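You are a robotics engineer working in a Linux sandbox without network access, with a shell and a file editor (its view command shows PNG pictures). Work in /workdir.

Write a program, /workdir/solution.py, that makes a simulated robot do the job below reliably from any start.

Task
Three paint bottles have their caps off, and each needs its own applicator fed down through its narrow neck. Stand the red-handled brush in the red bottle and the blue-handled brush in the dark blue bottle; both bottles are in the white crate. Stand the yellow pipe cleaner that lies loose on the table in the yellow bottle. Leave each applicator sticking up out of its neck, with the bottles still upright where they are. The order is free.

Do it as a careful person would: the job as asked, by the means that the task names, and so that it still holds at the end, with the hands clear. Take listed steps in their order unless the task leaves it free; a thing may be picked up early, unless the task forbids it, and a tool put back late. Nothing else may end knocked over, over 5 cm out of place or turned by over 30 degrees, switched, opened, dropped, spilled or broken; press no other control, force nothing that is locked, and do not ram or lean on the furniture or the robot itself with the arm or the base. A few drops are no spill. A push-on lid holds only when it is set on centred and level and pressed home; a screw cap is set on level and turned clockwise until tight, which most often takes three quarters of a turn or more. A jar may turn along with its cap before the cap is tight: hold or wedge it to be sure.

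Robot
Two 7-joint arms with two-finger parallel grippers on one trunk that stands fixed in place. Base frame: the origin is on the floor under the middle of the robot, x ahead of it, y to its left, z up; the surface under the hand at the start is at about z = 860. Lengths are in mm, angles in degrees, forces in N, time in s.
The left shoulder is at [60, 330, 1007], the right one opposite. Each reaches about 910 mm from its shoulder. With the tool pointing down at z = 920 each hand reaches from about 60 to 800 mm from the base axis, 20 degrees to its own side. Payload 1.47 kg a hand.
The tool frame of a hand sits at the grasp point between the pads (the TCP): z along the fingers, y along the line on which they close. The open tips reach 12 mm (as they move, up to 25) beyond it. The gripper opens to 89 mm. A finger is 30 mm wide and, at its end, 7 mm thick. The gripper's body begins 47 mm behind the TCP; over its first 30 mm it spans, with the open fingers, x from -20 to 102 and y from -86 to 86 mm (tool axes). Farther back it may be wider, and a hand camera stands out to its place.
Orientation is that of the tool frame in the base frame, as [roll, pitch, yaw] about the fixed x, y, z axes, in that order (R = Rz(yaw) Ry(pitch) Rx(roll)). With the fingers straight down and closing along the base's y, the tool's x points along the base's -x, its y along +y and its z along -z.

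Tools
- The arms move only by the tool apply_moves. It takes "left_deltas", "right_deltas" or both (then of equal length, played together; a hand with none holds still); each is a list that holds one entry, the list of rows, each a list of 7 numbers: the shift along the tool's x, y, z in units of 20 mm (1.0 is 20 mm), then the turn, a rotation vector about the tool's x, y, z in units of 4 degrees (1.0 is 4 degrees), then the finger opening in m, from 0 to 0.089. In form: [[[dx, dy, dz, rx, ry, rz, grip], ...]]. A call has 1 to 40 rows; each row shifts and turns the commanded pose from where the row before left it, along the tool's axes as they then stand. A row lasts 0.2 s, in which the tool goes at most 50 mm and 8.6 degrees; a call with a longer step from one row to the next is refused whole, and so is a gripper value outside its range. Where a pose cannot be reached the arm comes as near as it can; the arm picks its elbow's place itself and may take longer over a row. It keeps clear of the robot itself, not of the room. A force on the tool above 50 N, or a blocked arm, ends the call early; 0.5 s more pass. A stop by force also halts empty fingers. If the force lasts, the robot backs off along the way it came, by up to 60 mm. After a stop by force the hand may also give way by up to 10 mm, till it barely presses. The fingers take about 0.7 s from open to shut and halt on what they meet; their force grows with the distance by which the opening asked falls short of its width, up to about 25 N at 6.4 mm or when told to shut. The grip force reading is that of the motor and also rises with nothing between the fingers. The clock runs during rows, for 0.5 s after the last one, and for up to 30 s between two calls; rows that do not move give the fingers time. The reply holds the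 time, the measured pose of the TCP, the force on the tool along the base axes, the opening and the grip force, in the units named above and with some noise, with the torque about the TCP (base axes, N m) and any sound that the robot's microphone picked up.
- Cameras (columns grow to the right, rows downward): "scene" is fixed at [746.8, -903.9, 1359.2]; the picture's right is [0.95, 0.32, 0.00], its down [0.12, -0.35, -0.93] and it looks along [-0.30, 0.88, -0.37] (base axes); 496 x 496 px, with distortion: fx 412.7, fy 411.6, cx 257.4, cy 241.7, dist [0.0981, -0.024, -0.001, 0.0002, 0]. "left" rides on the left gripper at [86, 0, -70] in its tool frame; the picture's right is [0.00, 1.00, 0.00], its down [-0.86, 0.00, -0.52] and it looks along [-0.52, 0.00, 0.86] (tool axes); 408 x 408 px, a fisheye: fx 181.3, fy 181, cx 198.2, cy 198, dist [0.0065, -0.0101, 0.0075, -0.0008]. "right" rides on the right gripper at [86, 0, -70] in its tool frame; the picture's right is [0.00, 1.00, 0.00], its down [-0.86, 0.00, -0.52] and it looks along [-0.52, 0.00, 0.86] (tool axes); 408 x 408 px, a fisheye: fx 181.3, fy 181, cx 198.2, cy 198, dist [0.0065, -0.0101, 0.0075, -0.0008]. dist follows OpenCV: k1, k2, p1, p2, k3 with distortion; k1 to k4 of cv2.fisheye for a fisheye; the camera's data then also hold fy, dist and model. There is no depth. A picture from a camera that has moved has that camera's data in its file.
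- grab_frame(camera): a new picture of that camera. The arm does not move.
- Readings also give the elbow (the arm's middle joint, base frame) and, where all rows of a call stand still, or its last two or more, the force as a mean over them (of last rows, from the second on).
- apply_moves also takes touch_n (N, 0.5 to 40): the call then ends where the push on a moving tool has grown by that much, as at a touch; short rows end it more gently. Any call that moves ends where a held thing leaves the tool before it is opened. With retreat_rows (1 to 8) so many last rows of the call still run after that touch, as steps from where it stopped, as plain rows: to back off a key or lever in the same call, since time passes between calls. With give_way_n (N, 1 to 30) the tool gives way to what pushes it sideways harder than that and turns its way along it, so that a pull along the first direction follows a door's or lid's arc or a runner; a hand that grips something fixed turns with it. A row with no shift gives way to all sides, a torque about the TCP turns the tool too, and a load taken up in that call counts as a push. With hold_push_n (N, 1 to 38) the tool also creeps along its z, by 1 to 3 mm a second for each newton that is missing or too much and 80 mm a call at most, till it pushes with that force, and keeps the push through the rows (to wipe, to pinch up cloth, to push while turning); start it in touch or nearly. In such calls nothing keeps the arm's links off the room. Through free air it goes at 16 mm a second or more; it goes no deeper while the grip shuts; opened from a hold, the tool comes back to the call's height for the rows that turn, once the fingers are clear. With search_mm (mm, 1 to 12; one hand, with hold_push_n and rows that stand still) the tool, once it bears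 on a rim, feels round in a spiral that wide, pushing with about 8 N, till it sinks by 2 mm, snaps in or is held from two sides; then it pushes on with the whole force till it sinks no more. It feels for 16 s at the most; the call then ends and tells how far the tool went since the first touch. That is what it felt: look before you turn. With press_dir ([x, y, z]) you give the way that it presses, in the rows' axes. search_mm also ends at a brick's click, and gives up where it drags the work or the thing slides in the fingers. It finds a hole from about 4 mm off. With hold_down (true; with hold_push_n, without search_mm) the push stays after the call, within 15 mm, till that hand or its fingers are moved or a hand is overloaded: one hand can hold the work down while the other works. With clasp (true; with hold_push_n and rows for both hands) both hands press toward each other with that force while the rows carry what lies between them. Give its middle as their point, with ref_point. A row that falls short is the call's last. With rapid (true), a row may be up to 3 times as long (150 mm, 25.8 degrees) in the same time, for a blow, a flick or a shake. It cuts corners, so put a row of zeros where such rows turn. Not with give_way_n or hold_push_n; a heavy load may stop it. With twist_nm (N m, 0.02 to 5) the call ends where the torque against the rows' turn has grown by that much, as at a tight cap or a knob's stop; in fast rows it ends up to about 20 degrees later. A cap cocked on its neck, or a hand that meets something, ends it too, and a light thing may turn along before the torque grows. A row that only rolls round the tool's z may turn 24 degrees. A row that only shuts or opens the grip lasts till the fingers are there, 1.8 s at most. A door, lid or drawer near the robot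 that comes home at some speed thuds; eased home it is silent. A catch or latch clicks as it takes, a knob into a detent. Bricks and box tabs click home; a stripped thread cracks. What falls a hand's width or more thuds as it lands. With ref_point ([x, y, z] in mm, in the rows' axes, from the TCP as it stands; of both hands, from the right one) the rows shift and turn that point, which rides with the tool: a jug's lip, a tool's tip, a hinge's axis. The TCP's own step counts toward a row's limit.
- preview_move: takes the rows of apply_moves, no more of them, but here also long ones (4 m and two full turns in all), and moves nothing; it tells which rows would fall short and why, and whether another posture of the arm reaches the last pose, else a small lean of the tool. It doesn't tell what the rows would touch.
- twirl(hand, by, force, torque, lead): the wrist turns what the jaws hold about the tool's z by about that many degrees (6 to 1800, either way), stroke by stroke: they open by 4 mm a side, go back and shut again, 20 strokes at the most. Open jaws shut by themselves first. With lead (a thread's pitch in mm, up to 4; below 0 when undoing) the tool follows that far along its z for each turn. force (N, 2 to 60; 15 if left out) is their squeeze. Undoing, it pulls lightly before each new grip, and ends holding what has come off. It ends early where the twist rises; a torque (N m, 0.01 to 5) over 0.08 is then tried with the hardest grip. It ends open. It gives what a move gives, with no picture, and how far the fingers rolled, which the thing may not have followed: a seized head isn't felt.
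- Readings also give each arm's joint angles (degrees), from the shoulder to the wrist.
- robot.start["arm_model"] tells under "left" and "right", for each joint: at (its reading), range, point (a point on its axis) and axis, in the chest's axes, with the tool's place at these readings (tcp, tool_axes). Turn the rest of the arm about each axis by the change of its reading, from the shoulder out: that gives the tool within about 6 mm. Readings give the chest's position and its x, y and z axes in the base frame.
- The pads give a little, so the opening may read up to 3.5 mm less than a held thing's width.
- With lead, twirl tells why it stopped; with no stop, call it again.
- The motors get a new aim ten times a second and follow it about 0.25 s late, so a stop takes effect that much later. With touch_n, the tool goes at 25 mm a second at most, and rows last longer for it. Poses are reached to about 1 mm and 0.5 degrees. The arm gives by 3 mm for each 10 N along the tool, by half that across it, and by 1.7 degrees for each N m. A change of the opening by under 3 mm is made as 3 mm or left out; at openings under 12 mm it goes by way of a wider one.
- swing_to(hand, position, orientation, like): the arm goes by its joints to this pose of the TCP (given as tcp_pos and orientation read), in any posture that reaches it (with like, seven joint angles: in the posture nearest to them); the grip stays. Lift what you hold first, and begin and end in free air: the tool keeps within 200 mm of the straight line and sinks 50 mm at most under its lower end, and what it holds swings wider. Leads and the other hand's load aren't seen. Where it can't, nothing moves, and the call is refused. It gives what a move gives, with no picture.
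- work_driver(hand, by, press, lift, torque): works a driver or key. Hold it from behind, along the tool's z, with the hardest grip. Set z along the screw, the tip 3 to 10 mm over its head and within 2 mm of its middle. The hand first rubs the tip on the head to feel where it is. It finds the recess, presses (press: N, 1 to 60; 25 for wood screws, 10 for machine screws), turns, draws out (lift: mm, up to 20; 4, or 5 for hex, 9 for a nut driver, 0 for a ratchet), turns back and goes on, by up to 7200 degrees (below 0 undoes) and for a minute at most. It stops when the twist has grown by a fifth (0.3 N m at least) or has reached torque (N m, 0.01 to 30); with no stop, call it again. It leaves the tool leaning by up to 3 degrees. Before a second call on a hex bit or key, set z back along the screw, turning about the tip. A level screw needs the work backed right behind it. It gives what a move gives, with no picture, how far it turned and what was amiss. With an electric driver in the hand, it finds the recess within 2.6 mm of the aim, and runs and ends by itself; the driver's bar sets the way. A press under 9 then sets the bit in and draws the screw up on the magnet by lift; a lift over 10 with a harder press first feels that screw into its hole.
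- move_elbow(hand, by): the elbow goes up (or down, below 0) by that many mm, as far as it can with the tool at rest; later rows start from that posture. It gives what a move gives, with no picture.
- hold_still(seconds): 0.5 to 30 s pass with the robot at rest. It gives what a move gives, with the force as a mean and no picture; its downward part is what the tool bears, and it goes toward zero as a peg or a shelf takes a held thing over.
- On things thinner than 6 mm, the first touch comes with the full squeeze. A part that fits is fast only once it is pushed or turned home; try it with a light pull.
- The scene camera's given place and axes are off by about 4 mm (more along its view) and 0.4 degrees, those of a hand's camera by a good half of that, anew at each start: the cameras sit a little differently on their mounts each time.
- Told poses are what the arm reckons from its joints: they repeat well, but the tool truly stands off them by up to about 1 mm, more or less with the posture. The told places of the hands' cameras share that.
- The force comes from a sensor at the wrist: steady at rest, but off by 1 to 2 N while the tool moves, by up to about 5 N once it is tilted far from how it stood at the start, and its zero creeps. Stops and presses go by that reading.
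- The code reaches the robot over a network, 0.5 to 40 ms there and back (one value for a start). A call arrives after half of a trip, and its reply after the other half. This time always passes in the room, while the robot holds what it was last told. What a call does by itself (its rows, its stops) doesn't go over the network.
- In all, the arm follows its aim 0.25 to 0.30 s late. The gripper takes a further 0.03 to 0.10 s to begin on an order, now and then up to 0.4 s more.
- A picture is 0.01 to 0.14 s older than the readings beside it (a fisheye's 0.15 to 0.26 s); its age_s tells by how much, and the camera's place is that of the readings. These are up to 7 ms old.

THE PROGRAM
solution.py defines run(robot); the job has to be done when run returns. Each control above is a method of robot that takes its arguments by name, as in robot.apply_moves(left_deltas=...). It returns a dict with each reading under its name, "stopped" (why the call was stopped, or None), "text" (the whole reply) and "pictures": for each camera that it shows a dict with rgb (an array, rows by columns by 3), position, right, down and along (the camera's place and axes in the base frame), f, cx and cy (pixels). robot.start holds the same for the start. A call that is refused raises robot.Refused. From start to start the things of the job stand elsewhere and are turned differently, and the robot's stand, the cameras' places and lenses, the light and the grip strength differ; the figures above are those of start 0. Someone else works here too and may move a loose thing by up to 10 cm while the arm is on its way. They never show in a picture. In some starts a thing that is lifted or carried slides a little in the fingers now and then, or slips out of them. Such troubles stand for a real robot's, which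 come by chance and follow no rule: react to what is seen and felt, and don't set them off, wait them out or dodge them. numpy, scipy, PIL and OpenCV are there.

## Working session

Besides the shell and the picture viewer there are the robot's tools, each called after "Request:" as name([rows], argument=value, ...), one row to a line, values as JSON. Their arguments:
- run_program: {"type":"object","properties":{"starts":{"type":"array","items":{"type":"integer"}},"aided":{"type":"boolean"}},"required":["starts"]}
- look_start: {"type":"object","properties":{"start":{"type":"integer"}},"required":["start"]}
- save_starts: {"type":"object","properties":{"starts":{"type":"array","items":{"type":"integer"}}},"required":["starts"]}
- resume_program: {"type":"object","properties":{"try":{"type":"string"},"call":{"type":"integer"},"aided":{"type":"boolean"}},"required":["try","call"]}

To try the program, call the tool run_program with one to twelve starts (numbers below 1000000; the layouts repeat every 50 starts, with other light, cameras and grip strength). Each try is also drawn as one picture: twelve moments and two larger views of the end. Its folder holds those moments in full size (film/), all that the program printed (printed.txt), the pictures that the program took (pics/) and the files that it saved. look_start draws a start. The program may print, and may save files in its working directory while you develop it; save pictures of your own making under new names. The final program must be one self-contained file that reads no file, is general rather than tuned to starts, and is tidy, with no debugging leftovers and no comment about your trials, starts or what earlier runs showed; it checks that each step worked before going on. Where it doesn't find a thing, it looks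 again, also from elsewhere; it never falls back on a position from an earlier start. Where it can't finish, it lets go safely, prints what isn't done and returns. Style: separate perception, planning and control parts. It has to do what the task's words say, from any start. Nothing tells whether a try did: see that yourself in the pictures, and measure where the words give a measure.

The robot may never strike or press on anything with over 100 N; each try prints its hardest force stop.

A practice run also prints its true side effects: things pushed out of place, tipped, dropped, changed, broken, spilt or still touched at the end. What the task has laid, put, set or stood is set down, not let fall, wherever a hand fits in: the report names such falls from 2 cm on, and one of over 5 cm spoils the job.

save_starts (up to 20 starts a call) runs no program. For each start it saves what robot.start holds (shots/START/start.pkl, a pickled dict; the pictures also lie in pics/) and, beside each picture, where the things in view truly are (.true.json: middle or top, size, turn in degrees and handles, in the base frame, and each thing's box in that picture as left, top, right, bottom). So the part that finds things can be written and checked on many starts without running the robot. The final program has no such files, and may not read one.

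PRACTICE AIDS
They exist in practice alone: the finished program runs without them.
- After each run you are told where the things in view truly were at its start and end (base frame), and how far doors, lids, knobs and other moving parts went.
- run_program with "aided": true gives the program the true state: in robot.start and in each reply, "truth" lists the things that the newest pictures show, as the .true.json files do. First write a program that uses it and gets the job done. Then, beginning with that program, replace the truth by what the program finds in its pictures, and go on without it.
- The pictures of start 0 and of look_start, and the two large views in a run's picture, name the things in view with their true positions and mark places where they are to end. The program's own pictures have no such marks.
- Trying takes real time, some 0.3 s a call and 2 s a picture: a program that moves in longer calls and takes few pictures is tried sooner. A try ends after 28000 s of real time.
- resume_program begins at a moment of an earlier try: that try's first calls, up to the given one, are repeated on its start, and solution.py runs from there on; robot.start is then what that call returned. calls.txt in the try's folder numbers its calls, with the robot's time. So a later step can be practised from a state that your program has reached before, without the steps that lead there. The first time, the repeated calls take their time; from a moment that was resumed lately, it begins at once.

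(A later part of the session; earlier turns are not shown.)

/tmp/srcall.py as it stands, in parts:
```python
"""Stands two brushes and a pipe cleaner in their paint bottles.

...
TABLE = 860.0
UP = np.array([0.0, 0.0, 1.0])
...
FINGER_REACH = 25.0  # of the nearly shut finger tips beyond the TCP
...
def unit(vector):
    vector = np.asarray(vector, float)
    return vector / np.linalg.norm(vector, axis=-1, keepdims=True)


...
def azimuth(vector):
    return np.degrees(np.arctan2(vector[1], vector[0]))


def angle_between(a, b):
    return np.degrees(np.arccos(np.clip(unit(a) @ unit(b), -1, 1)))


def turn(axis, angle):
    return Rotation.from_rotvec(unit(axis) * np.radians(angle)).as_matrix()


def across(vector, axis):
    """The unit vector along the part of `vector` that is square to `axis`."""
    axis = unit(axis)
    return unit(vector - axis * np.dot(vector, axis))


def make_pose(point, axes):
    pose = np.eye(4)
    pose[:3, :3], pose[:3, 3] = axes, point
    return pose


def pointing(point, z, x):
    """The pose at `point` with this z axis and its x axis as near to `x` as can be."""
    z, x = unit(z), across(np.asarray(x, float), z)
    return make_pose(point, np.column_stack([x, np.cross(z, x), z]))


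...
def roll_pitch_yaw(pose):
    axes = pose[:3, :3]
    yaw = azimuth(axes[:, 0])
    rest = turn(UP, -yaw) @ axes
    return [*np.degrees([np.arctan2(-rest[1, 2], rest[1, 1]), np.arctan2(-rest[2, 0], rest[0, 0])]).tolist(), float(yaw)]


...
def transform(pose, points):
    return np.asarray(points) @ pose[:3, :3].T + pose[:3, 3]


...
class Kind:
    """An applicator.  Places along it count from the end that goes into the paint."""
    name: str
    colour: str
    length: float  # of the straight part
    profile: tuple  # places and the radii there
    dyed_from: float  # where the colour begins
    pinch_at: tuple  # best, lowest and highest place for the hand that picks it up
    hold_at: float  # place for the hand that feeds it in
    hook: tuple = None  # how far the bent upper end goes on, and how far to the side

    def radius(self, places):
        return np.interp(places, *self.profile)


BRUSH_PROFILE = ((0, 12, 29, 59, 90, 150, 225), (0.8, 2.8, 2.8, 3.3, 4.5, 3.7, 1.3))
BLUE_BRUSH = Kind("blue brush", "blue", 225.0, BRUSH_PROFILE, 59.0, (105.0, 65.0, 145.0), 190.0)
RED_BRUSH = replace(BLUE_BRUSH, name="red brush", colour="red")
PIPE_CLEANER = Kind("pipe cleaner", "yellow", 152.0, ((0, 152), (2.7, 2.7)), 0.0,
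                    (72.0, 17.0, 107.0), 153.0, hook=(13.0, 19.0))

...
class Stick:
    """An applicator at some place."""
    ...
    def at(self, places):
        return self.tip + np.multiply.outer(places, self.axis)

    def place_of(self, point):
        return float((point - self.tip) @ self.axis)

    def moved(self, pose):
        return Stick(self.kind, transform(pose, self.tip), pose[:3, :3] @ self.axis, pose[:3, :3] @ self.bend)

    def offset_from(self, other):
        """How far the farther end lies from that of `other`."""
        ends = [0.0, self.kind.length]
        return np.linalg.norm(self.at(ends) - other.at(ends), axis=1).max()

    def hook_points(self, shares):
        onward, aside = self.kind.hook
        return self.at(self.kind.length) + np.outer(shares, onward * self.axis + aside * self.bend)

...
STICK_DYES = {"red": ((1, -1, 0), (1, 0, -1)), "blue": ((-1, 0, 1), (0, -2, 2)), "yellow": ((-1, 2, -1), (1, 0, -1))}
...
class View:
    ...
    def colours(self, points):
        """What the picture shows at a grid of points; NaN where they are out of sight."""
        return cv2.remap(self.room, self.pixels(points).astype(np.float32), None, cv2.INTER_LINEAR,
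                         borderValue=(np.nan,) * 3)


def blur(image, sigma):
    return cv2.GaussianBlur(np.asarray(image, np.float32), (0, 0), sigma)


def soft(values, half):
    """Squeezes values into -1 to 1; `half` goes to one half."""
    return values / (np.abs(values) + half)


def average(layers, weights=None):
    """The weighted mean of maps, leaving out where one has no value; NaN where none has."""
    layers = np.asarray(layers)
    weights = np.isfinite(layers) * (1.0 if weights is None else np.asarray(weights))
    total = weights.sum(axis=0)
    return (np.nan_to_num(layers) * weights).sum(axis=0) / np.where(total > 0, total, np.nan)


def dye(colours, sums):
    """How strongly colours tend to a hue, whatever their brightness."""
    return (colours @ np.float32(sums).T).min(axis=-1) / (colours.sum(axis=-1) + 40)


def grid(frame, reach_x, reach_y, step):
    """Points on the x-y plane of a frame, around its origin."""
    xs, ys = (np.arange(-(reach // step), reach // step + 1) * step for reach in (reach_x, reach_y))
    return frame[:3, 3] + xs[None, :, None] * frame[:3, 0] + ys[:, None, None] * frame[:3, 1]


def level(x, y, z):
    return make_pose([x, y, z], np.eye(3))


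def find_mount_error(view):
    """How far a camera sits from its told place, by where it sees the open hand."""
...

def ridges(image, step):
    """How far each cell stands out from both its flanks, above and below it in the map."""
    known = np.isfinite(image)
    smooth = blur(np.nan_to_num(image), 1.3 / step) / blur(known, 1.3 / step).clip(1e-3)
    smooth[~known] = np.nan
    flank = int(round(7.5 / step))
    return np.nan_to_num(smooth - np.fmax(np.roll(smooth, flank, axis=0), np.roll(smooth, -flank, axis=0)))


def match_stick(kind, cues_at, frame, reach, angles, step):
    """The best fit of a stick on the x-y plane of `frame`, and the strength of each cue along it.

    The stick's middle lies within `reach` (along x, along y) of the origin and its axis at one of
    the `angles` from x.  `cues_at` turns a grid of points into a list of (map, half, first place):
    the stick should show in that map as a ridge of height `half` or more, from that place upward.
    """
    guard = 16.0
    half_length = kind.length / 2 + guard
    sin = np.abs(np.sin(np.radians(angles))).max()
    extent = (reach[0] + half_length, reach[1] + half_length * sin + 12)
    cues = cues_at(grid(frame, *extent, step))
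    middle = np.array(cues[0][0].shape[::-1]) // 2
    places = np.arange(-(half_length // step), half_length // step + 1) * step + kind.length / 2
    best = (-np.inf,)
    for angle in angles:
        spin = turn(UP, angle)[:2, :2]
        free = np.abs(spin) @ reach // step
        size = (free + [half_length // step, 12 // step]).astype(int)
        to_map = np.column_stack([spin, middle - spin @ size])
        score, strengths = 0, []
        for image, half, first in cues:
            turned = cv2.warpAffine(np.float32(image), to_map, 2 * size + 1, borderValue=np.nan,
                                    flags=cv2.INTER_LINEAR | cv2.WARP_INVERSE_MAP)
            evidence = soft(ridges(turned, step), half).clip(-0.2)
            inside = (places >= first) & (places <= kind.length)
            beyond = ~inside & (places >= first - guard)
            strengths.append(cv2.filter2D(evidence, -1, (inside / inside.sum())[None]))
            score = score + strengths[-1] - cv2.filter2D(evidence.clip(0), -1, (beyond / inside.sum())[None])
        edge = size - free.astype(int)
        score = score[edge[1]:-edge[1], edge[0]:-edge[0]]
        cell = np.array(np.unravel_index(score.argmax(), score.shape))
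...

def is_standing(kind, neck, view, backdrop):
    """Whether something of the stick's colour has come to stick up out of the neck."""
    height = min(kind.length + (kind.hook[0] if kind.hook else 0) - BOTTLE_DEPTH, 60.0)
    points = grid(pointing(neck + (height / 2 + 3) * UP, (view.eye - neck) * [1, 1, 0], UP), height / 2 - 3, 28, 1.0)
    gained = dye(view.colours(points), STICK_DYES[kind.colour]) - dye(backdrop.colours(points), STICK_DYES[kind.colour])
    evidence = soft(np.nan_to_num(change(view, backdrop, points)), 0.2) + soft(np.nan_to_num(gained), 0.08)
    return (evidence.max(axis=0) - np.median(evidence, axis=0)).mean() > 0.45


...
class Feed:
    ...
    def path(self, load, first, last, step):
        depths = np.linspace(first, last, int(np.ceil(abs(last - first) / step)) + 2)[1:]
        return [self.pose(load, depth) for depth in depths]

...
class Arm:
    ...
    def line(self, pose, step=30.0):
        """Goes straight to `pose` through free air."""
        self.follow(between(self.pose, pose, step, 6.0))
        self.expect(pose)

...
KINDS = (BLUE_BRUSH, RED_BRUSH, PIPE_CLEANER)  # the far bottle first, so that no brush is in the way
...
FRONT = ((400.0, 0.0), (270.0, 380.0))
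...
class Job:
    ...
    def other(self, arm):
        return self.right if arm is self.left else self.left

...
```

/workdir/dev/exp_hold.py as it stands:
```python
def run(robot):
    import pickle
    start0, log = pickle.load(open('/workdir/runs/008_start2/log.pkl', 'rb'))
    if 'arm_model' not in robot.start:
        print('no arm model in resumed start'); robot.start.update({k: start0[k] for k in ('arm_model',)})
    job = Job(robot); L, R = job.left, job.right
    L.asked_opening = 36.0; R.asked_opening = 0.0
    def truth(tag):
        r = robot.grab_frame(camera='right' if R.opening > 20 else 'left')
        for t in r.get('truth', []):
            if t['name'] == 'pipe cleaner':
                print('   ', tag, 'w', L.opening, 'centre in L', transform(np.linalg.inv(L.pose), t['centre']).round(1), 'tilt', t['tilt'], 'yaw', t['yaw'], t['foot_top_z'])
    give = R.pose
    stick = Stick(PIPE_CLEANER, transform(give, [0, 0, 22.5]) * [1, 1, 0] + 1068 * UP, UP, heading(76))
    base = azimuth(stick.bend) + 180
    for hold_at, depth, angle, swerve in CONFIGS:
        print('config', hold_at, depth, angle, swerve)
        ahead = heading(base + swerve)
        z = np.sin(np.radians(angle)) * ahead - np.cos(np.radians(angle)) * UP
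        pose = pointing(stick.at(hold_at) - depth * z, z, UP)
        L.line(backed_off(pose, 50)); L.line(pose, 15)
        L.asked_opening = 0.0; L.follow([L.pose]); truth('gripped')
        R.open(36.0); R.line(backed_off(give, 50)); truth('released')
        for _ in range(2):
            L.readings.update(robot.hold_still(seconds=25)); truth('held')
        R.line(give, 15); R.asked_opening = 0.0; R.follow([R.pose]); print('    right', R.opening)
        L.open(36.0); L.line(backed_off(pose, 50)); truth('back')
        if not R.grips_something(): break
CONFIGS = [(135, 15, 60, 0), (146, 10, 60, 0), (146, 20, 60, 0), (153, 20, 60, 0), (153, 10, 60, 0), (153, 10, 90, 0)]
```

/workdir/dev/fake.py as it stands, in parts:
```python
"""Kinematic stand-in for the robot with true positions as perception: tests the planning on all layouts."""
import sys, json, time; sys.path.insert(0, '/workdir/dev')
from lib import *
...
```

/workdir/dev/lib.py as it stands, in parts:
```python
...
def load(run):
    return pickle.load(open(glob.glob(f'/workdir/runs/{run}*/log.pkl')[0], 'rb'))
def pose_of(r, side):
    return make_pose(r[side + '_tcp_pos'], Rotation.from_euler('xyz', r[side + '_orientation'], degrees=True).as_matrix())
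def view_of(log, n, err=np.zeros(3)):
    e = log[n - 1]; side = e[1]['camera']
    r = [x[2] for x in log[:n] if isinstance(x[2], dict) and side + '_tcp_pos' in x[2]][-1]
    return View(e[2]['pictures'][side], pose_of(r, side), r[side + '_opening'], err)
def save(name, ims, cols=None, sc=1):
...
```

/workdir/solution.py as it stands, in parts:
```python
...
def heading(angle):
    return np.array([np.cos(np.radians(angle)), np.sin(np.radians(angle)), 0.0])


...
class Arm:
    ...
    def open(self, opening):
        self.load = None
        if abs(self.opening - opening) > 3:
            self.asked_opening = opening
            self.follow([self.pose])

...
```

```bash
cd /workdir && cat >> dev/lib.py <<'E'
def readings_at(log, n):
    return [x[2] for x in log[:n] if isinstance(x[2], dict) and 'left_tcp_pos' in x[2]][-1]
class Run:
    def __init__(s, run):
        s.start, s.log = load(run); s.err = {}
        for n, e in enumerate(s.log, 1):
            if e[0] == 'grab_frame' and e[1]['camera'] not in s.err: s.err[e[1]['camera']] = find_mount_error(view_of(s.log, n))
    def view(s, n): return view_of(s.log, n, s.err[s.log[n - 1][1]['camera']])
    def pose(s, n, side): return pose_of(readings_at(s.log, n), side)
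    def truth(s, n, name=None): return [t for t in s.log[n - 1][2].get('truth', []) if name in (None, t['name'])]
    def pics(s, who): return [n for n, e in enumerate(s.log, 1) if e[0] == 'grab_frame' and who in '/'.join(e[3])]
E
cat > /tmp/t1.py <<'E'
import sys; sys.path.insert(0,'/workdir/dev')
from lib import *
R=Run('008'); print(R.err)
ims=[]
for n,h in ((301,'right'),(303,'right'),(432,'right'),(434,'right'),(454,'left'),(458,'left')):
    tool=R.pose(n,h); v=R.view(n); t=R.truth(n,'pipe cleaner')[0]
    ahead=unit(tool[:3,2]*[1,1,0]); c=tool[:3,3]+ahead*15; c[2]=t['foot_top_z'][0]+84
    fr=make_pose(c,np.column_stack([ahead,-UP,np.cross(ahead,-UP)]))
    im=np.nan_to_num(v.colours(grid(fr,35,95,0.2))).astype(np.uint8).copy()
    for z in range(0,170,10):
        y=int((95+84-z)/0.2); cv2.line(im,(0,y),(25,y),(0,255,255),1); cv2.putText(im,str(z),(28,y+4),0,.4,(0,255,255))
    for x in range(-30,31,10): cv2.line(im,(int((x+35)/.2),0),(int((x+35)/.2),25),(0,255,255),1)
    ims.append(im); print(n,t, tool[:3,3], roll_pitch_yaw(tool))
save('a',ims,6,0.9)
E
python3 /tmp/t1.py
```

```text
{'left': array([3.1, 0.6, 1.6]), 'right': array([ 0.7, -0.9, -3. ])}
301 {'name': 'pipe cleaner', 'centre': [432.0, 8.0, 1152.0], 'size': [10.0, 24.0, 167.0], 'yaw': -4.0, 'tilt': 0, 'foot_top_z': [1069.0, 1236.0]} [ 429.9  -22.3 1136.7] [-135.1, -90.0, 45.0]
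303 {'name': 'pipe cleaner', 'centre': [433.0, -19.0, 1152.0], 'size': [10.0, 24.0, 167.0], 'yaw': -4.0, 'tilt': 0, 'foot_top_z': [1068.0, 1236.0]} [ 430.2  -49.2 1136.6] [-0.10000000000002189, -89.99999999999999, -90.0]
432 {'name': 'pipe cleaner', 'centre': [436.0, -6.0, 1133.0], 'size': [10.0, 24.0, 167.0], 'yaw': 37.0, 'tilt': 180, 'foot_top_z': [1049.0, 1217.0]} [ 429.7  -22.4 1121.2] [-155.49999999999915, -89.70000000000002, 65.69999999999916]
434 {'name': 'pipe cleaner', 'centre': [438.0, -32.0, 1133.0], 'size': [10.0, 24.0, 167.0], 'yaw': 37.0, 'tilt': 180, 'foot_top_z': [1049.0, 1216.0]} [ 431.1  -48.6 1120.9] [-152.20000000000118, -89.69999999999999, 62.40000000000117]
454 {'name': 'pipe cleaner', 'centre': [359.0, -160.0, 1121.0], 'size': [10.0, 24.0, 167.0], 'yaw': 84.0, 'tilt': 179, 'foot_top_z': [1037.0, 1205.0]} [ 347.1 -153.7 1214. ] [-179.7, -59.9, -59.90000000000001]
458 {'name': 'pipe cleaner', 'centre': [373.0, -182.0, 1120.0], 'size': [10.0, 24.0, 167.0], 'yaw': 84.0, 'tilt': 179, 'foot_top_z': [1036.0, 1204.0]} [ 360.7 -176.  1213.7] [-179.8, -59.8, -59.399999999999984]
```

View /workdir/v/a.png

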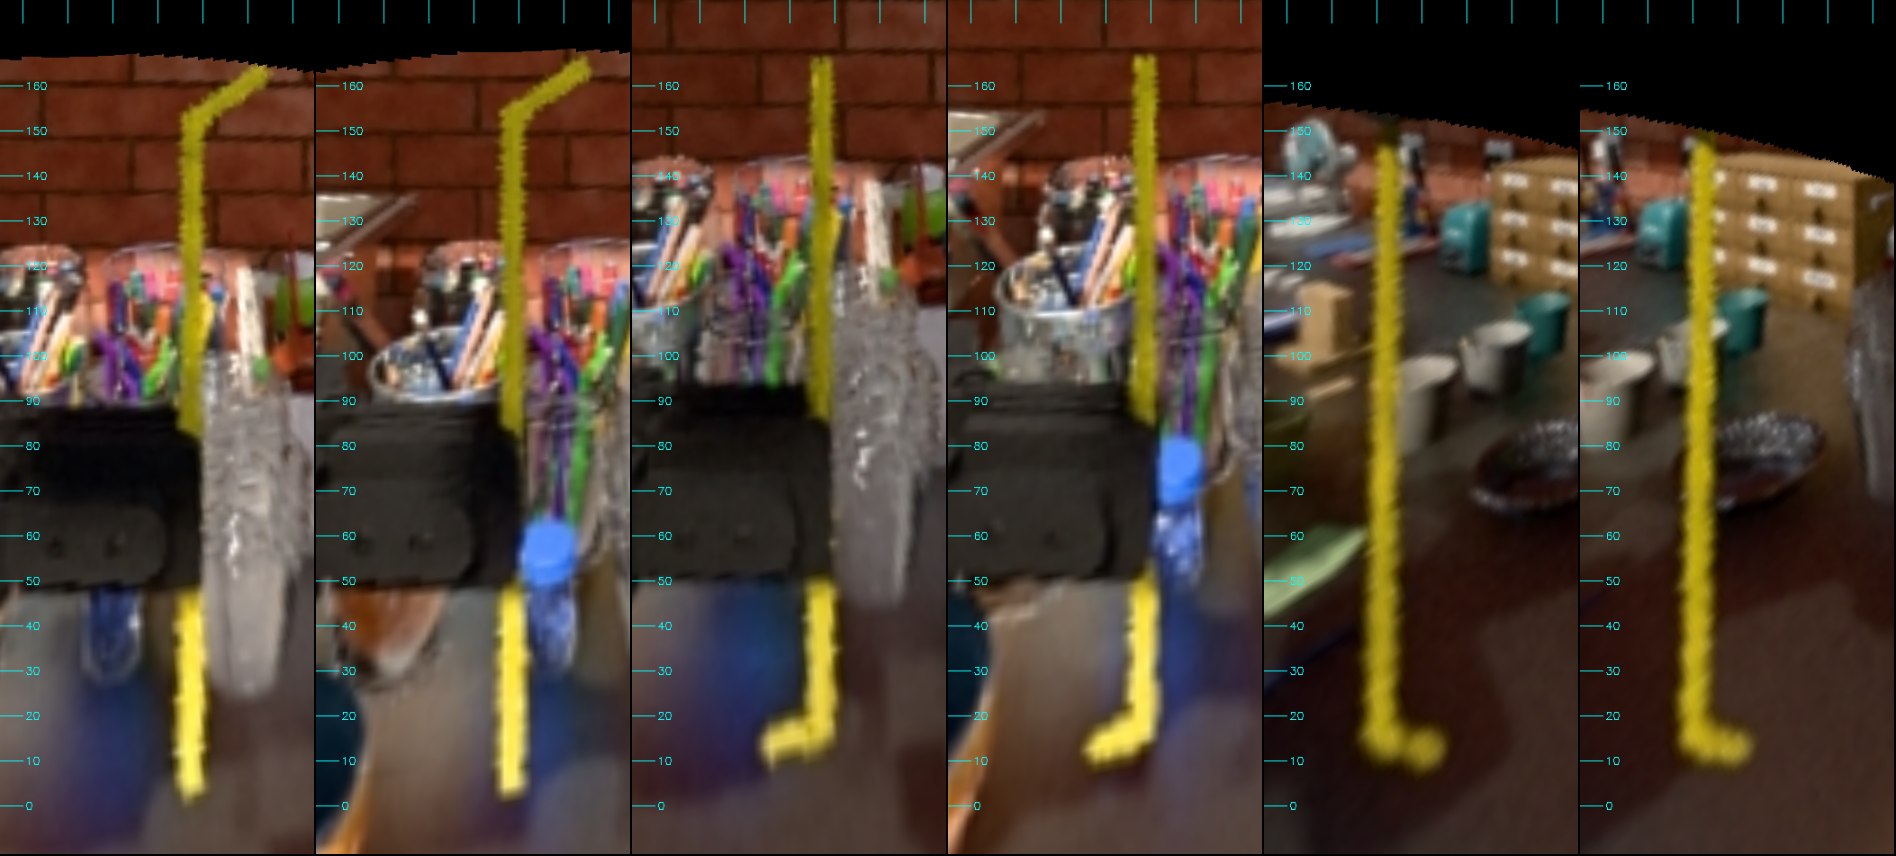

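```bash
cd /workdir && python3 - <<'E'
s=open('dev/exp_hold.py').read()
s=s.replace("""    start0, log = pickle.load(open('/workdir/runs/008_start2/log.pkl', 'rb'))
    if 'arm_model' not in robot.start:
        print('no arm model in resumed start'); robot.start.update({k: start0[k] for k in ('arm_model',)})
""","")
s=s.replace("ahead = heading(base + swerve)","base += swerve; ahead = heading(base)")
s=s.replace("""        for _ in range(2):
            L.readings.update(robot.hold_still(seconds=25)); truth('held')
""","""        w = L.opening
        L.readings.update(robot.hold_still(seconds=4))
        if L.opening < w + 0.7: L.readings.update(robot.hold_still(seconds=30))
        truth('held')
""").replace("; truth('released')","").replace("; truth('back')","")
s=s[:s.index('CONFIGS = ')]+"CONFIGS = [(149, 15, 60, 0), (149, 15, 60, 15), (149, 15, 60, -28), (149, 15, 60, 13), (151, 15, 60, 0), (153, 15, 60, 0), (149, 15, 60, -45), (149, 15, 60, 45), (155, 15, 60, 0), (157, 15, 60, 0)]\n"
open('dev/exp_hold.py','w').write(s)
E
cat src/*.py dev/exp_hold.py > solution.py; python3 -c "import solution"
```

```text
(no output)
```

Request:
resume_program(try="runs/008_start2", call=308, aided=true)

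```text
start 2: the program crashed; ended at 761 s after 79 calls; force stops 0; side effects: pipe cleaner is still touched; picture: runs/010_start2/film.png
truly, at the start (base frame, mm): art brush middle [369.0, 37.0, 865.0], turned 18.0 degrees; paint red top [800.0, 87.0, 871.0], turned 180.0 degrees; art brush middle [276.0, 136.0, 865.0], turned 173.0 degrees; paint blue top [848.0, 124.0, 871.0], turned 180.0 degrees; pipe cleaner middle [226.0, -172.0, 855.0], turned 90.0 degrees; paint yellow top [363.0, -183.0, 864.0], turned 62.0 degrees; paint bottle middle [363.0, -183.0, 933.0], turned 62.0 degrees; paint bowl middle [543.0, -153.0, 918.0], turned 180.0 degrees; paint bowl middle [543.0, -153.0, 910.0], turned 180.0 degrees; paint bowl middle [543.0, -153.0, 903.0], turned 180.0 degrees; paint bowl middle [543.0, -153.0, 895.0], turned 180.0 degrees; paint bowl middle [543.0, -153.0, 888.0], turned 180.0 degrees; left snap tab of the clear bead box middle [488.0, -313.0, 890.0], turned to -0.0 degrees (shut 0.0, open 60.0); scribbled scrap middle [474.0, 209.0, 860.0], turned -152.0 degrees; mixing pot middle [500.0, 345.0, 890.0], turned 180.0 degrees; craft feather middle [667.0, -160.0, 931.0], turned 147.0 degrees
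truly, at the end (base frame, mm): art brush middle [799.0, 83.0, 983.0], turned 64.0 degrees; art brush middle [389.0, 120.0, 864.0], turned -179.0 degrees; paint blue top [848.0, 124.0, 871.0], turned 180.0 degrees; pipe cleaner middle [432.0, -19.0, 1152.0], turned -2.0 degrees; paint yellow top [363.0, -183.0, 864.0], turned 62.0 degrees; paint bottle middle [363.0, -183.0, 933.0], turned 62.0 degrees; paint bowl middle [543.0, -153.0, 918.0], turned 180.0 degrees; paint bowl middle [543.0, -153.0, 910.0], turned 180.0 degrees; paint bowl middle [543.0, -153.0, 903.0], turned 180.0 degrees; paint bowl middle [543.0, -153.0, 895.0], turned 180.0 degrees; paint bowl middle [543.0, -153.0, 888.0], turned 180.0 degrees; small plastic cup middle [690.0, 26.0, 987.0], turned 180.0 degrees; small plastic cup middle [690.0, 26.0, 983.0], turned 180.0 degrees; small plastic cup middle [690.0, 26.0, 979.0], turned 180.0 degrees; small plastic cup middle [690.0, 26.0, 976.0], turned 180.0 degrees; small plastic cup middle [690.0, 26.0, 972.0], turned 180.0 degrees
truly, parts that move: left snap tab of the clear bead box turns from 0 (shut) to 60 (open) degrees: -0 at the start, -0 to -0 on the way, -0 at the end
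config 149 15 60 0
    gripped w 3.2 centre in L [-58.9   0.5  40.6] tilt 0 yaw -4.0 [1069.0, 1236.0]
    held w 2.8 centre in L [-59.    0.2  40.7] tilt 0 yaw -2.0 [1069.0, 1236.0]
    right 2.4
config 149 15 60 15
    gripped w 2.8 centre in L [-59.9   0.7  40.8] tilt 0 yaw 12.0 [1069.0, 1236.0]
    held w 2.8 centre in L [-60.    0.   40.6] tilt 0 yaw 13.0 [1069.0, 1236.0]
    right 2.4
config 149 15 60 -28
    gripped w 3.2 centre in L [-59.6   0.7  40.9] tilt 1 yaw -15.0 [1069.0, 1237.0]
    held w 2.8 centre in L [-59.6  -0.2  40.8] tilt 0 yaw -15.0 [1069.0, 1237.0]
    right 2.4
config 149 15 60 13
    gripped w 3.2 centre in L [-60.1   0.4  41.1] tilt 1 yaw -6.0 [1069.0, 1237.0]
    held w 2.8 centre in L [-60.    0.6  41.4] tilt 1 yaw -2.0 [1069.0, 1237.0]
    right 2.4
config 151 15 60 0
    gripped w 2.8 centre in L [-60.9  -0.1  40.7] tilt 1 yaw -3.0 [1069.0, 1237.0]
    held w 2.8 centre in L [-60.8   0.7  41.2] tilt 1 yaw -2.0 [1069.0, 1237.0]
    right 2.4
config 153 15 60 0
    gripped w 3.2 centre in L [-63.3   0.7  42.2] tilt 1 yaw -3.0 [1069.0, 1237.0]
    held w 2.8 centre in L [-63.7   0.8  42.7] tilt 1 yaw -2.0 [1069.0, 1236.0]
    right 2.4
config 149 15 60 -45
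Traceback (most recent call last):
  File "solution.py", line 1446, in run
    L.line(backed_off(pose, 50)); L.line(pose, 15)
    ~~~~~~^^^^^^^^^^^^^^^^^^^^^^
  File "solution.py", line 1012, in line
    self.expect(pose)
    ~~~~~~~~~~~^^^^^^
  File "solution.py", line 1006, in expect
    raise Setback(f"the {self.side} hand ended {distance:.0f} mm and {angle:.0f} degrees off its aim"
<run_path>.Setback: the left hand ended 9 mm and 10 degrees off its aim (stopped: None)
```

```bash
cd /workdir && python3 - <<'E'
import re
p='src/a_geometry.py'; s=open(p).read()
s=s.replace('''    hold_at: float  # place for the hand that feeds it in
''','''    hold_at: float  # place for the hand that feeds it in
    hold_depth: float  # how far beyond that hand's TCP it is gripped
''')
s=s.replace('''(105.0, 65.0, 145.0), 190.0)''','''(105.0, 65.0, 145.0), 190.0, 8.0)''')
s=s.replace('''PIPE_CLEANER = Kind("pipe cleaner", "yellow", 152.0, ((0, 152), (2.7, 2.7)), 0.0,
                    (72.0, 17.0, 107.0), 153.0, hook=(13.0, 19.0))''','''PIPE_CLEANER = Kind("pipe cleaner", "yellow", 151.0, ((0, 151), (2.7, 2.7)), 0.0,
                    (67.0, 17.0, 102.0), 147.5, 15.0, hook=(11.5, 17.0))''')
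s=s.replace('''    def offset_from(self, other):''','''    def flipped(self):
        """The stick the other way round, with its coloured part in the same place."""
        return replace(self, tip=self.at(self.kind.length + self.kind.dyed_from), axis=-self.axis)

    def offset_from(self, other):''')
open(p,'w').write(s)

p='src/b_perception.py'; s=open(p).read()
a=s.index('def ridges(image, step):'); b=s.index('def is_standing(')
new='''def ridges(image, step):
    """How far each cell stands out from both its flanks, above and below it in the map."""
    known = np.isfinite(image)
    smooth = blur(np.nan_to_num(image), 1.3 / step) / blur(known, 1.3 / step).clip(1e-3)
    smooth[~known] = np.nan
    flank = int(round(7.5 / step))
    return smooth - np.fmax(np.roll(smooth, flank, axis=0), np.roll(smooth, -flank, axis=0))


@dataclass(frozen=True)
class Match:
    """A fitted stick.  The score is above zero where the pictures speak for it."""
    score: float
    stick: Stick


def best_of(matches):
    return max(matches, key=lambda match: match.score)


def match_stick(kind, cues_at, frame, reach, angles, step):
    """The best fit of a stick on the x-y plane of `frame`.

    The stick's middle lies within `reach` (along x, along y) of the origin and its axis at one of
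    the `angles` from x.  `cues_at` turns a grid of points into a list of (map, half, first place):
    the stick should show in that map as a ridge of height `half` or more, from that place upward.
    What is out of sight counts neither for nor against a fit.
    """
    guard, doubt = 16.0, 0.3
    half_length = kind.length / 2 + guard
    sin = np.abs(np.sin(np.radians(angles))).max()
    cues = cues_at(grid(frame, reach[0] + half_length, reach[1] + half_length * sin + 12, step))
    middle = np.array(cues[0][0].shape[::-1]) // 2
    places = np.arange(-(half_length // step), half_length // step + 1) * step + kind.length / 2
    matches = []
    for angle in angles:
        spin = turn(UP, angle)[:2, :2]
        free = (np.abs(spin) @ reach // step).astype(int)
        edge = (np.array([half_length, 12]) // step).astype(int)
        to_map = np.column_stack([spin, middle - spin @ (free + edge)])
        score = 0
        for image, half, first in cues:
            turned = cv2.warpAffine(np.float32(image), to_map, 2 * (free + edge) + 1, borderValue=np.nan,
                                    flags=cv2.INTER_LINEAR | cv2.WARP_INVERSE_MAP)
            evidence = np.nan_to_num(soft(ridges(turned, step), half).clip(0) - doubt)
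            inside = (places >= first) & (places <= kind.length)
            beyond = ~inside & (places >= first - guard)
            score += cv2.filter2D(evidence, -1, inside[None] / inside.sum())
            score -= cv2.filter2D(evidence.clip(0), -1, beyond[None] / inside.sum())
        score = score[edge[1]:-edge[1], edge[0]:-edge[0]] / len(cues)
        cell = np.array(np.unravel_index(score.argmax(), score.shape))
        axis = frame[:3, :3] @ heading(angle)
        centre = transform(frame, [*spin @ (cell[::-1] - free) * step, 0])
        matches.append(Match(float(score.max()), Stick(kind, centre - kind.length / 2 * axis, axis, -frame[:3, 2])))
    return best_of(matches)


def frame_of(stick, normal):
    """The frame at the stick's middle with x along it and z along `normal`."""
    return pointing(stick.at(stick.kind.length / 2), normal, stick.axis)


def search_stick(guess, cues_at, normal, reach, swing):
    """A coarse search within `reach` and `swing` degrees of a guess, and then a fine one."""
    match = match_stick(guess.kind, cues_at, frame_of(guess, normal), reach, np.arange(-swing, swing + 1, 2.5), 1.5)
    match = match_stick(guess.kind, cues_at, frame_of(match.stick, normal), (8, 4), np.arange(-2, 2.1, 0.25), 0.5)
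    return Match(match.score, replace(match.stick, bend=across(guess.bend, match.stick.axis)))


def dye_seen(kind, sightings, points):
    """The stick's colour at a grid of points.  A sighting is a view and the pose of the points' frame in it."""
    return average([dye(view.colours(transform(pose, points)), STICK_DYES[kind.colour]) for view, pose in sightings])


def fit_hook(stick, sightings):
    """The stick, slid along its axis, turned about it or flipped, so that its tip and its hook are best seen."""
    slides, turns = np.arange(-16, 16.1, 0.5), np.arange(-180, 180, 5.0)
    near_tip = np.arange(1.0, 9.0)

    def seen(way, points):
        points = points + np.outer(slides, way.axis)[:, None]
        return soft(np.nan_to_num(dye_seen(stick.kind, sightings, points)).clip(0), 0.2)

    matches = []
    for way in (stick, stick.flipped()):
        bends = [turn(way.axis, angle) @ way.bend for angle in turns]
        hooks = np.vstack([replace(way, bend=bend).hook_points(np.linspace(0.25, 0.95, 8)) for bend in bends])
        scores = seen(way, hooks).reshape(len(slides), len(turns), -1).mean(axis=2) + 0.02 * np.cos(np.radians(turns))
        scores += (seen(way, way.at(near_tip)) - seen(way, way.at(-near_tip))).mean(axis=1, keepdims=True)
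        slide, angle = np.unravel_index(scores.argmax(), scores.shape)
        matches.append(Match(scores.max(), replace(way, tip=way.at(slides[slide]), bend=bends[angle])))
    return best_of(matches).stick


def table_cues(kind, views, bare_end=True):
    """A lying stick shows by its colour; the bare end of a brush shows by its contrast alone."""
    def cues_at(points):
        colours = [view.colours(points) for view in views]
        cues = [(average([dye(seen, STICK_DYES[kind.colour]) for seen in colours]), 0.04, kind.dyed_from)]
        if kind.dyed_from and bare_end:
            size = int(10 / np.linalg.norm(points[0, 1] - points[0, 0])) * 2 + 1
            usual = [cv2.medianBlur(np.nan_to_num(seen, nan=90).astype(np.uint8), size) for seen in colours]
            odd = [np.abs(np.log((seen + 20) / (plain + 20.0))).mean(axis=2) for seen, plain in zip(colours, usual)]
            cues.append((average(odd), 0.1, 0.0))
        return cues
    return cues_at


def find_lying(kind, views, centre, reach):
    """The applicator that lies anywhere within `reach` (along x, along y) of `centre`, or None."""
    frame = level(*centre[:2], TABLE + kind.radius(kind.length / 2))
    rough = match_stick(kind, table_cues(kind, views, bare_end=False), frame, reach, np.arange(0, 180, 3.0), 2.5)
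    match = best_of(search_stick(way, table_cues(kind, views), UP, (24, 6), 2.5)
                    for way in (rough.stick, rough.stick.flipped()))
    if min(rough.score, match.score) < 0.05:
        return None
    return fit_hook(match.stick, [(view, np.eye(4)) for view in views]) if kind.hook else match.stick


def confirm_lying(stick, view):
    """The stick's exact line, if it still lies about where it was, or None."""
    match = search_stick(stick, table_cues(stick.kind, [view]), UP, (8, 8), 5)
    return replace(match.stick, tip=match.stick.at(match.stick.place_of(stick.tip))) if match.score > 0.05 else None


def change(view, other, points):
    """How much two pictures from one place differ at a grid of points, exposure aside."""
    gain = np.nanmedian((view.room + 5) / (other.room + 5), axis=(0, 1))
    return np.abs(np.log((view.colours(points) + 14) / (other.colours(points) * gain + 14))).mean(axis=2)


def find_held(load, sightings, backdrops, either_way=False):
    """How a stick sits in the fingers, in the tool frame, or None.

    Each sighting is a view and the pose of the holding tool; its backdrop is a view from the same
    place with the tool elsewhere.  Flat pads keep the stick in the tool's x-z plane.
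    """
    kind = load.kind

    def cues_at(points):
        hidden = np.where((np.abs(points[..., 0]) < 24) & (points[..., 2] < FINGER_REACH + 8), np.nan, 0)
        changes = [change(view, backdrop, transform(tool, points)) for (view, tool), backdrop in zip(sightings, backdrops)]
        return ([(seen + hidden, 0.15, 0.0) for seen in changes]
                + [(dye_seen(kind, sightings, points) + hidden, 0.06, kind.dyed_from)])

    normal = np.array([0.0, 1.0, 0.0])
    load = replace(load, tip=load.tip * [1, 0, 1], axis=across(load.axis, normal))
    match = best_of(search_stick(way, cues_at, normal, (40, 45), 35) for way in (load, load.flipped())[:1 + either_way])
    return match.stick if match.score > 0.05 else None


'''
s=s[:a]+new+s[b:]
open(p,'w').write(s)
E
cat > /tmp/t1.py <<'E'
import sys,time; sys.path.insert(0,'/workdir/dev')
from lib import *
import srcall as S
R=Run('008')
sc=[]; ss=S.search_stick
def spy(*a): m=ss(*a); sc.append(round(m.score,2)); return m
S.search_stick=spy
def tr(n,name): return [(t['centre'],t['yaw'],t['foot_top_z']) for t in R.truth(n,name)]
sv=R.pics('survey')
for grp in (sv[:8],sv[8:16],sv[16:24]):
    if not grp: continue
    views=[R.view(n) for n in grp]
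    for k in KINDS:
        t=time.time(); sc.clear(); st=find_lying(k,views,*FRONT); print(k.name, None if st is None else (st.at(k.length/2), round(azimuth(-st.axis),1), st.bend), sc, round(time.time()-t,1))
    print([ (t['name'],t['centre'],t['yaw']) for t in R.truth(grp[3]) if t['name'] in('art brush','pipe cleaner')])
ml=R.pics('measure_load')
for a,b in zip(ml[::2],ml[1::2]):
    h='right' if R.log[a-1][1]['camera']=='left' else 'left'
    k=BLUE_BRUSH if a<220 else RED_BRUSH if a<280 else PIPE_CLEANER
    ta,tb=R.pose(a,h),R.pose(b,h); va,vb=R.view(a),R.view(b)
    up=ta[:3,:3].T@UP
    if h=='right': load=Stick(k,np.array([0,0,22.])-k.pinch_at[0]*up*np.array([1,0,0]),unit(up*[1,0,0]),UP)
    else:
        ax=np.array([.866,0,-.5]); load=Stick(k,np.array([0,0,10.])-k.hold_at*ax,ax,across(-UP,ax))
    t=time.time(); sc.clear(); f=find_held(load,[(va,ta),(vb,tb)],[vb,va],h=='right' and not k.hook)
    if f is not None and k.hook and h=='right': f=fit_hook(f,[(va,ta),(vb,tb)])
    w=f and f.moved(ta); T=[t for t in R.truth(a,'art brush' if not k.hook else 'pipe cleaner') if t['centre'][2]>1030]
    print(a,h,k.name,sc,round(time.time()-t,1), w and ('tip',w.tip,'mid',w.at(112.5 if not k.hook else 82),'tilt',round(angle_between(w.axis,UP),1),round(azimuth(w.bend))), [(t['centre'],t['tilt'],t['yaw'],t['foot_top_z']) for t in T])
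E
python3 /tmp/t1.py 2>&1 | sed 's/array//g; s/np.float64//g'
```

```text
blue brush (([277.6, 136.5, 864.2]), (172.2), ([-0.,  0., -1.])) [0.16, 0.22] 0.9
red brush (([370.9,  37.9, 864.2]), (18.2), ([ 0.,  0., -1.])) [0.3, 0.42] 0.9
pipe cleaner (([ 236. , -173. ,  862.7]), (-0.5), ([ 0.,  0., -1.])) [0.27, 0.27] 0.5
[('art brush', [369.0, 37.0, 865.0], 18.0), ('art brush', [276.0, 136.0, 865.0], 173.0), ('pipe cleaner', [226.0, -172.0, 855.0], 90.0)]
blue brush (([310. , -60. , 864.2]), (-0.2), ([ 0., -0., -1.])) [0.31, 0.38] 0.9
red brush (([370.1,  37.1, 864.2]), (18.5), ([ 0.,  0., -1.])) [0.3, 0.41] 0.9
pipe cleaner (([ 236.5, -173.5,  862.7]), (-0.8), ([ 0.,  0., -1.])) [0.26, 0.26] 0.5
[('art brush', [369.0, 37.0, 865.0], 18.0), ('art brush', [307.0, -60.0, 864.0], -1.0), ('pipe cleaner', [226.0, -172.0, 855.0], 90.0)]
blue brush (([392. , 120. , 864.2]), (-179.5), ([-0., -0., -1.])) [0.43, 0.35] 0.9
red brush None [0.02, 0.05] 1.0
pipe cleaner (([369.8,  -5.1, 862.7]), (48.0), ([ 0.4, -0.3,  0.9])) [0.34, 0.34] 0.6
[('art brush', [799.0, 83.0, 983.0], 64.0), ('art brush', [389.0, 120.0, 864.0], -179.0), ('pipe cleaner', [365.0, -17.0, 869.0], -42.0)]
44 right blue brush [0.3, 0.25] 1.2 ('tip', ([ 429.7,   -1.9, 1063.7]), 'mid', ([ 430.2,    0.5, 1176.2]), 'tilt', (1.2), 77) [([430.0, -1.0, 1175.0], 90, 4.0, [1062.0, 1287.0])]
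60 left blue brush [0.22] 0.6 ('tip', ([ 822.7,  134.2, 1007.8]), 'mid', ([ 814.3,  136.6, 1120. ]), 'tilt', (4.5), 166) [([809.0, 136.0, 1165.0], 88, -4.0, [1053.0, 1278.0])]
70 left blue brush [0.1] 0.6 ('tip', ([ 817.3,  134.8, 1102.2]), 'mid', ([ 806.7,  137.5, 1214.2]), 'tilt', (5.6), 166) [([804.0, 137.0, 1221.0], 88, -2.0, [1108.0, 1333.0])]
80 left blue brush [0.07] 0.6 ('tip', ([ 798.6,  139.5, 1123.2]), 'mid', ([ 788.7,  142.1, 1235.3]), 'tilt', (5.2), 166) [([782.0, 143.0, 1236.0], 86, -7.0, [1124.0, 1348.0])]
90 left blue brush [0.06] 0.6 ('tip', ([ 797.7,  141. , 1126.8]), 'mid', ([ 783.8,  144.8, 1238.4]), 'tilt', (7.4), 166) [([782.0, 144.0, 1236.0], 86, -7.0, [1124.0, 1349.0])]
100 left blue brush [0.06] 0.6 ('tip', ([ 796.4,  140.4, 1125.2]), 'mid', ([ 788.4,  142.5, 1237.4]), 'tilt', (4.2), 166) [([782.0, 143.0, 1237.0], 86, -7.0, [1124.0, 1349.0])]
150 right blue brush [0.3, 0.26] 1.3 ('tip', ([ 429.9,   -2.5, 1068.9]), 'mid', ([ 430.3,    0. , 1181.4]), 'tilt', (1.3), 77) [([431.0, 0.0, 1180.0], 91, -133.0, [1067.0, 1292.0])]
167 left blue brush [0.25] 0.6 ('tip', ([ 822.1,  128.5, 1022.7]), 'mid', ([ 812.1,  132.1, 1134.7]), 'tilt', (5.4), 165) [([808.0, 133.0, 1166.0], 88, -30.0, [1054.0, 1279.0])]
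177 left blue brush [0.17] 0.6 ('tip', ([ 819.6,  129.8, 1057.8]), 'mid', ([ 809.4,  132.8, 1169.8]), 'tilt', (5.4), 165) [([806.0, 134.0, 1203.0], 88, -28.0, [1090.0, 1316.0])]
187 left blue brush [0.11] 0.6 ('tip', ([ 818. ,  130.5, 1089.1]), 'mid', ([ 803.7,  134.4, 1200.6]), 'tilt', (7.6), 165) [([803.0, 135.0, 1224.0], 88, -27.0, [1111.0, 1337.0])]
197 left blue brush [0.1] 0.6 ('tip', ([ 817.9,  130.6, 1083.5]), 'mid', ([ 805.3,  134.3, 1195.2]), 'tilt', (6.7), 165) [([803.0, 135.0, 1225.0], 88, -27.0, [1113.0, 1338.0])]
207 left blue brush [0.1] 0.6 ('tip', ([ 813.9,  133. , 1076.2]), 'mid', ([ 808. ,  134.3, 1188.5]), 'tilt', (3.1), 165) [([803.0, 135.0, 1225.0], 88, -24.0, [1112.0, 1338.0])]
244 right red brush [0.22, 0.18] 1.3 ('tip', ([ 429.1,   -4.2, 1065.2]), 'mid', ([ 430. ,   -1.1, 1177.7]), 'tilt', (1.6), 78) [([430.0, -1.0, 1178.0], 90, 88.0, [1066.0, 1291.0])]
259 left red brush [0.27] 0.6 ('tip', ([ 775.7,   93.7, 1057.7]), 'mid', ([ 777.6,   93.9, 1170.2]), 'tilt', (1.0), 162) [([777.0, 93.0, 1172.0], 92, 108.0, [1059.0, 1284.0])]
301 right pipe cleaner [0.32] 0.3 ('tip', ([ 429.9,    0.7, 1223.7]), 'mid', ([ 429.9,    0.7, 1141.7]), 'tilt', (180.0), -5) [([432.0, 8.0, 1152.0], 0, -4.0, [1069.0, 1236.0])]
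323 left pipe cleaner [0.47] 0.3 ('tip', ([ 349. , -155.2, 1039.7]), 'mid', ([ 349.7, -157.8, 1121.7]), 'tilt', (1.9), 120) [([344.0, -156.0, 1135.0], 3, 41.0, [1051.0, 1219.0])]
332 left pipe cleaner [0.43] 0.3 ('tip', ([ 350.3, -161.9, 1059.2]), 'mid', ([ 350.5, -162. , 1141.2]), 'tilt', (0.1), 120) [([345.0, -159.0, 1152.0], 4, 41.0, [1068.0, 1236.0])]
346 left pipe cleaner [0.44] 0.3 ('tip', ([ 350.2, -161.3, 1056.1]), 'mid', ([ 349.6, -160.3, 1138.1]), 'tilt', (0.8), 121) [([343.0, -158.0, 1150.0], 5, 41.0, [1066.0, 1234.0])]
365 left pipe cleaner [0.43] 0.3 ('tip', ([ 349.4, -161.2, 1056. ]), 'mid', ([ 349.8, -161.8, 1138. ]), 'tilt', (0.6), 120) [([343.0, -160.0, 1152.0], 6, 41.0, [1068.0, 1236.0])]
432 right pipe cleaner [0.31] 0.3 ('tip', ([ 429.8,    0.6, 1215.6]), 'mid', ([ 429.6,    0.2, 1133.6]), 'tilt', (179.7), -5) [([436.0, -6.0, 1133.0], 180, 37.0, [1049.0, 1217.0])]
454 left pipe cleaner [0.44] 0.3 ('tip', ([ 350.3, -158.3, 1049. ]), 'mid', ([ 350.9, -159.7, 1131. ]), 'tilt', (1.1), 120) [([359.0, -160.0, 1121.0], 179, 84.0, [1037.0, 1205.0])]
468 left pipe cleaner [0.42] 0.3 ('tip', ([ 350.2, -160.4, 1058.4]), 'mid', ([ 350.3, -160.9, 1140.4]), 'tilt', (0.3), 120) [([359.0, -161.0, 1129.0], 180, 84.0, [1045.0, 1213.0])]
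484 left pipe cleaner [0.44] 0.3 ('tip', ([ 351.5, -161.8, 1057. ]), 'mid', ([ 351.3, -161.6, 1139. ]), 'tilt', (0.2), 120) [([359.0, -162.0, 1127.0], 180, 84.0, [1044.0, 1211.0])]
```

```bash
cd /workdir && cat > dev/held_maps.py <<'E'
import sys,time; sys.path.insert(0,'/workdir/dev')
from lib import *
R=Run(sys.argv[1]); ims=[]
for spec in sys.argv[2:]:
    a,b,c=spec.split(','); a=int(a); b=int(b); k={'b':BLUE_BRUSH,'r':RED_BRUSH,'y':PIPE_CLEANER}[c]
    h='right' if R.log[a-1][1]['camera']=='left' else 'left'
    ta,tb=R.pose(a,h),R.pose(b,h); va,vb=R.view(a),R.view(b)
    up=across(ta[:3,:3].T@UP,[0,1,0]); c0=np.array([0,0,22.]) if h=='right' else np.array([0,0,10.])-(k.hold_at-k.length/2+15)*up
    side=np.cross(up,[0,1,0]); pts=grid(make_pose(c0,np.column_stack([side,-up,np.cross(side,-up)])),32,135,0.5)
    rid=lambda m,half: np.nan_to_num(soft(ridges(np.float32(m.T),.5),half).clip(0).T,nan=.15)*255
    ims+= [np.nan_to_num(va.colours(transform(ta,pts)))*1.5, np.nan_to_num(vb.colours(transform(tb,pts)))*1.5, rid(change(va,vb,transform(ta,pts)),.15), rid(change(vb,va,transform(tb,pts)),.15), rid(dye_seen(k,[(va,ta),(vb,tb)],pts),.06)]
save('a',ims,15,1)
E
python3 dev/held_maps.py 008 60,64,b 167,171,b 44,48,b 259,263,r 244,246,r 301,303,y 2>&1 | tail -3; grep -n "pic right.*measure_load" runs/008_start2/printed.txt | sed -n 11,13p
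```

```text
170:  #167 pic right persist/<lambda>/stand/feed/aim/measure_load/look
174:  #171 pic right persist/<lambda>/stand/feed/aim/measure_load/look
180:  #177 pic right persist/<lambda>/stand/feed/aim/measure_load/look
```

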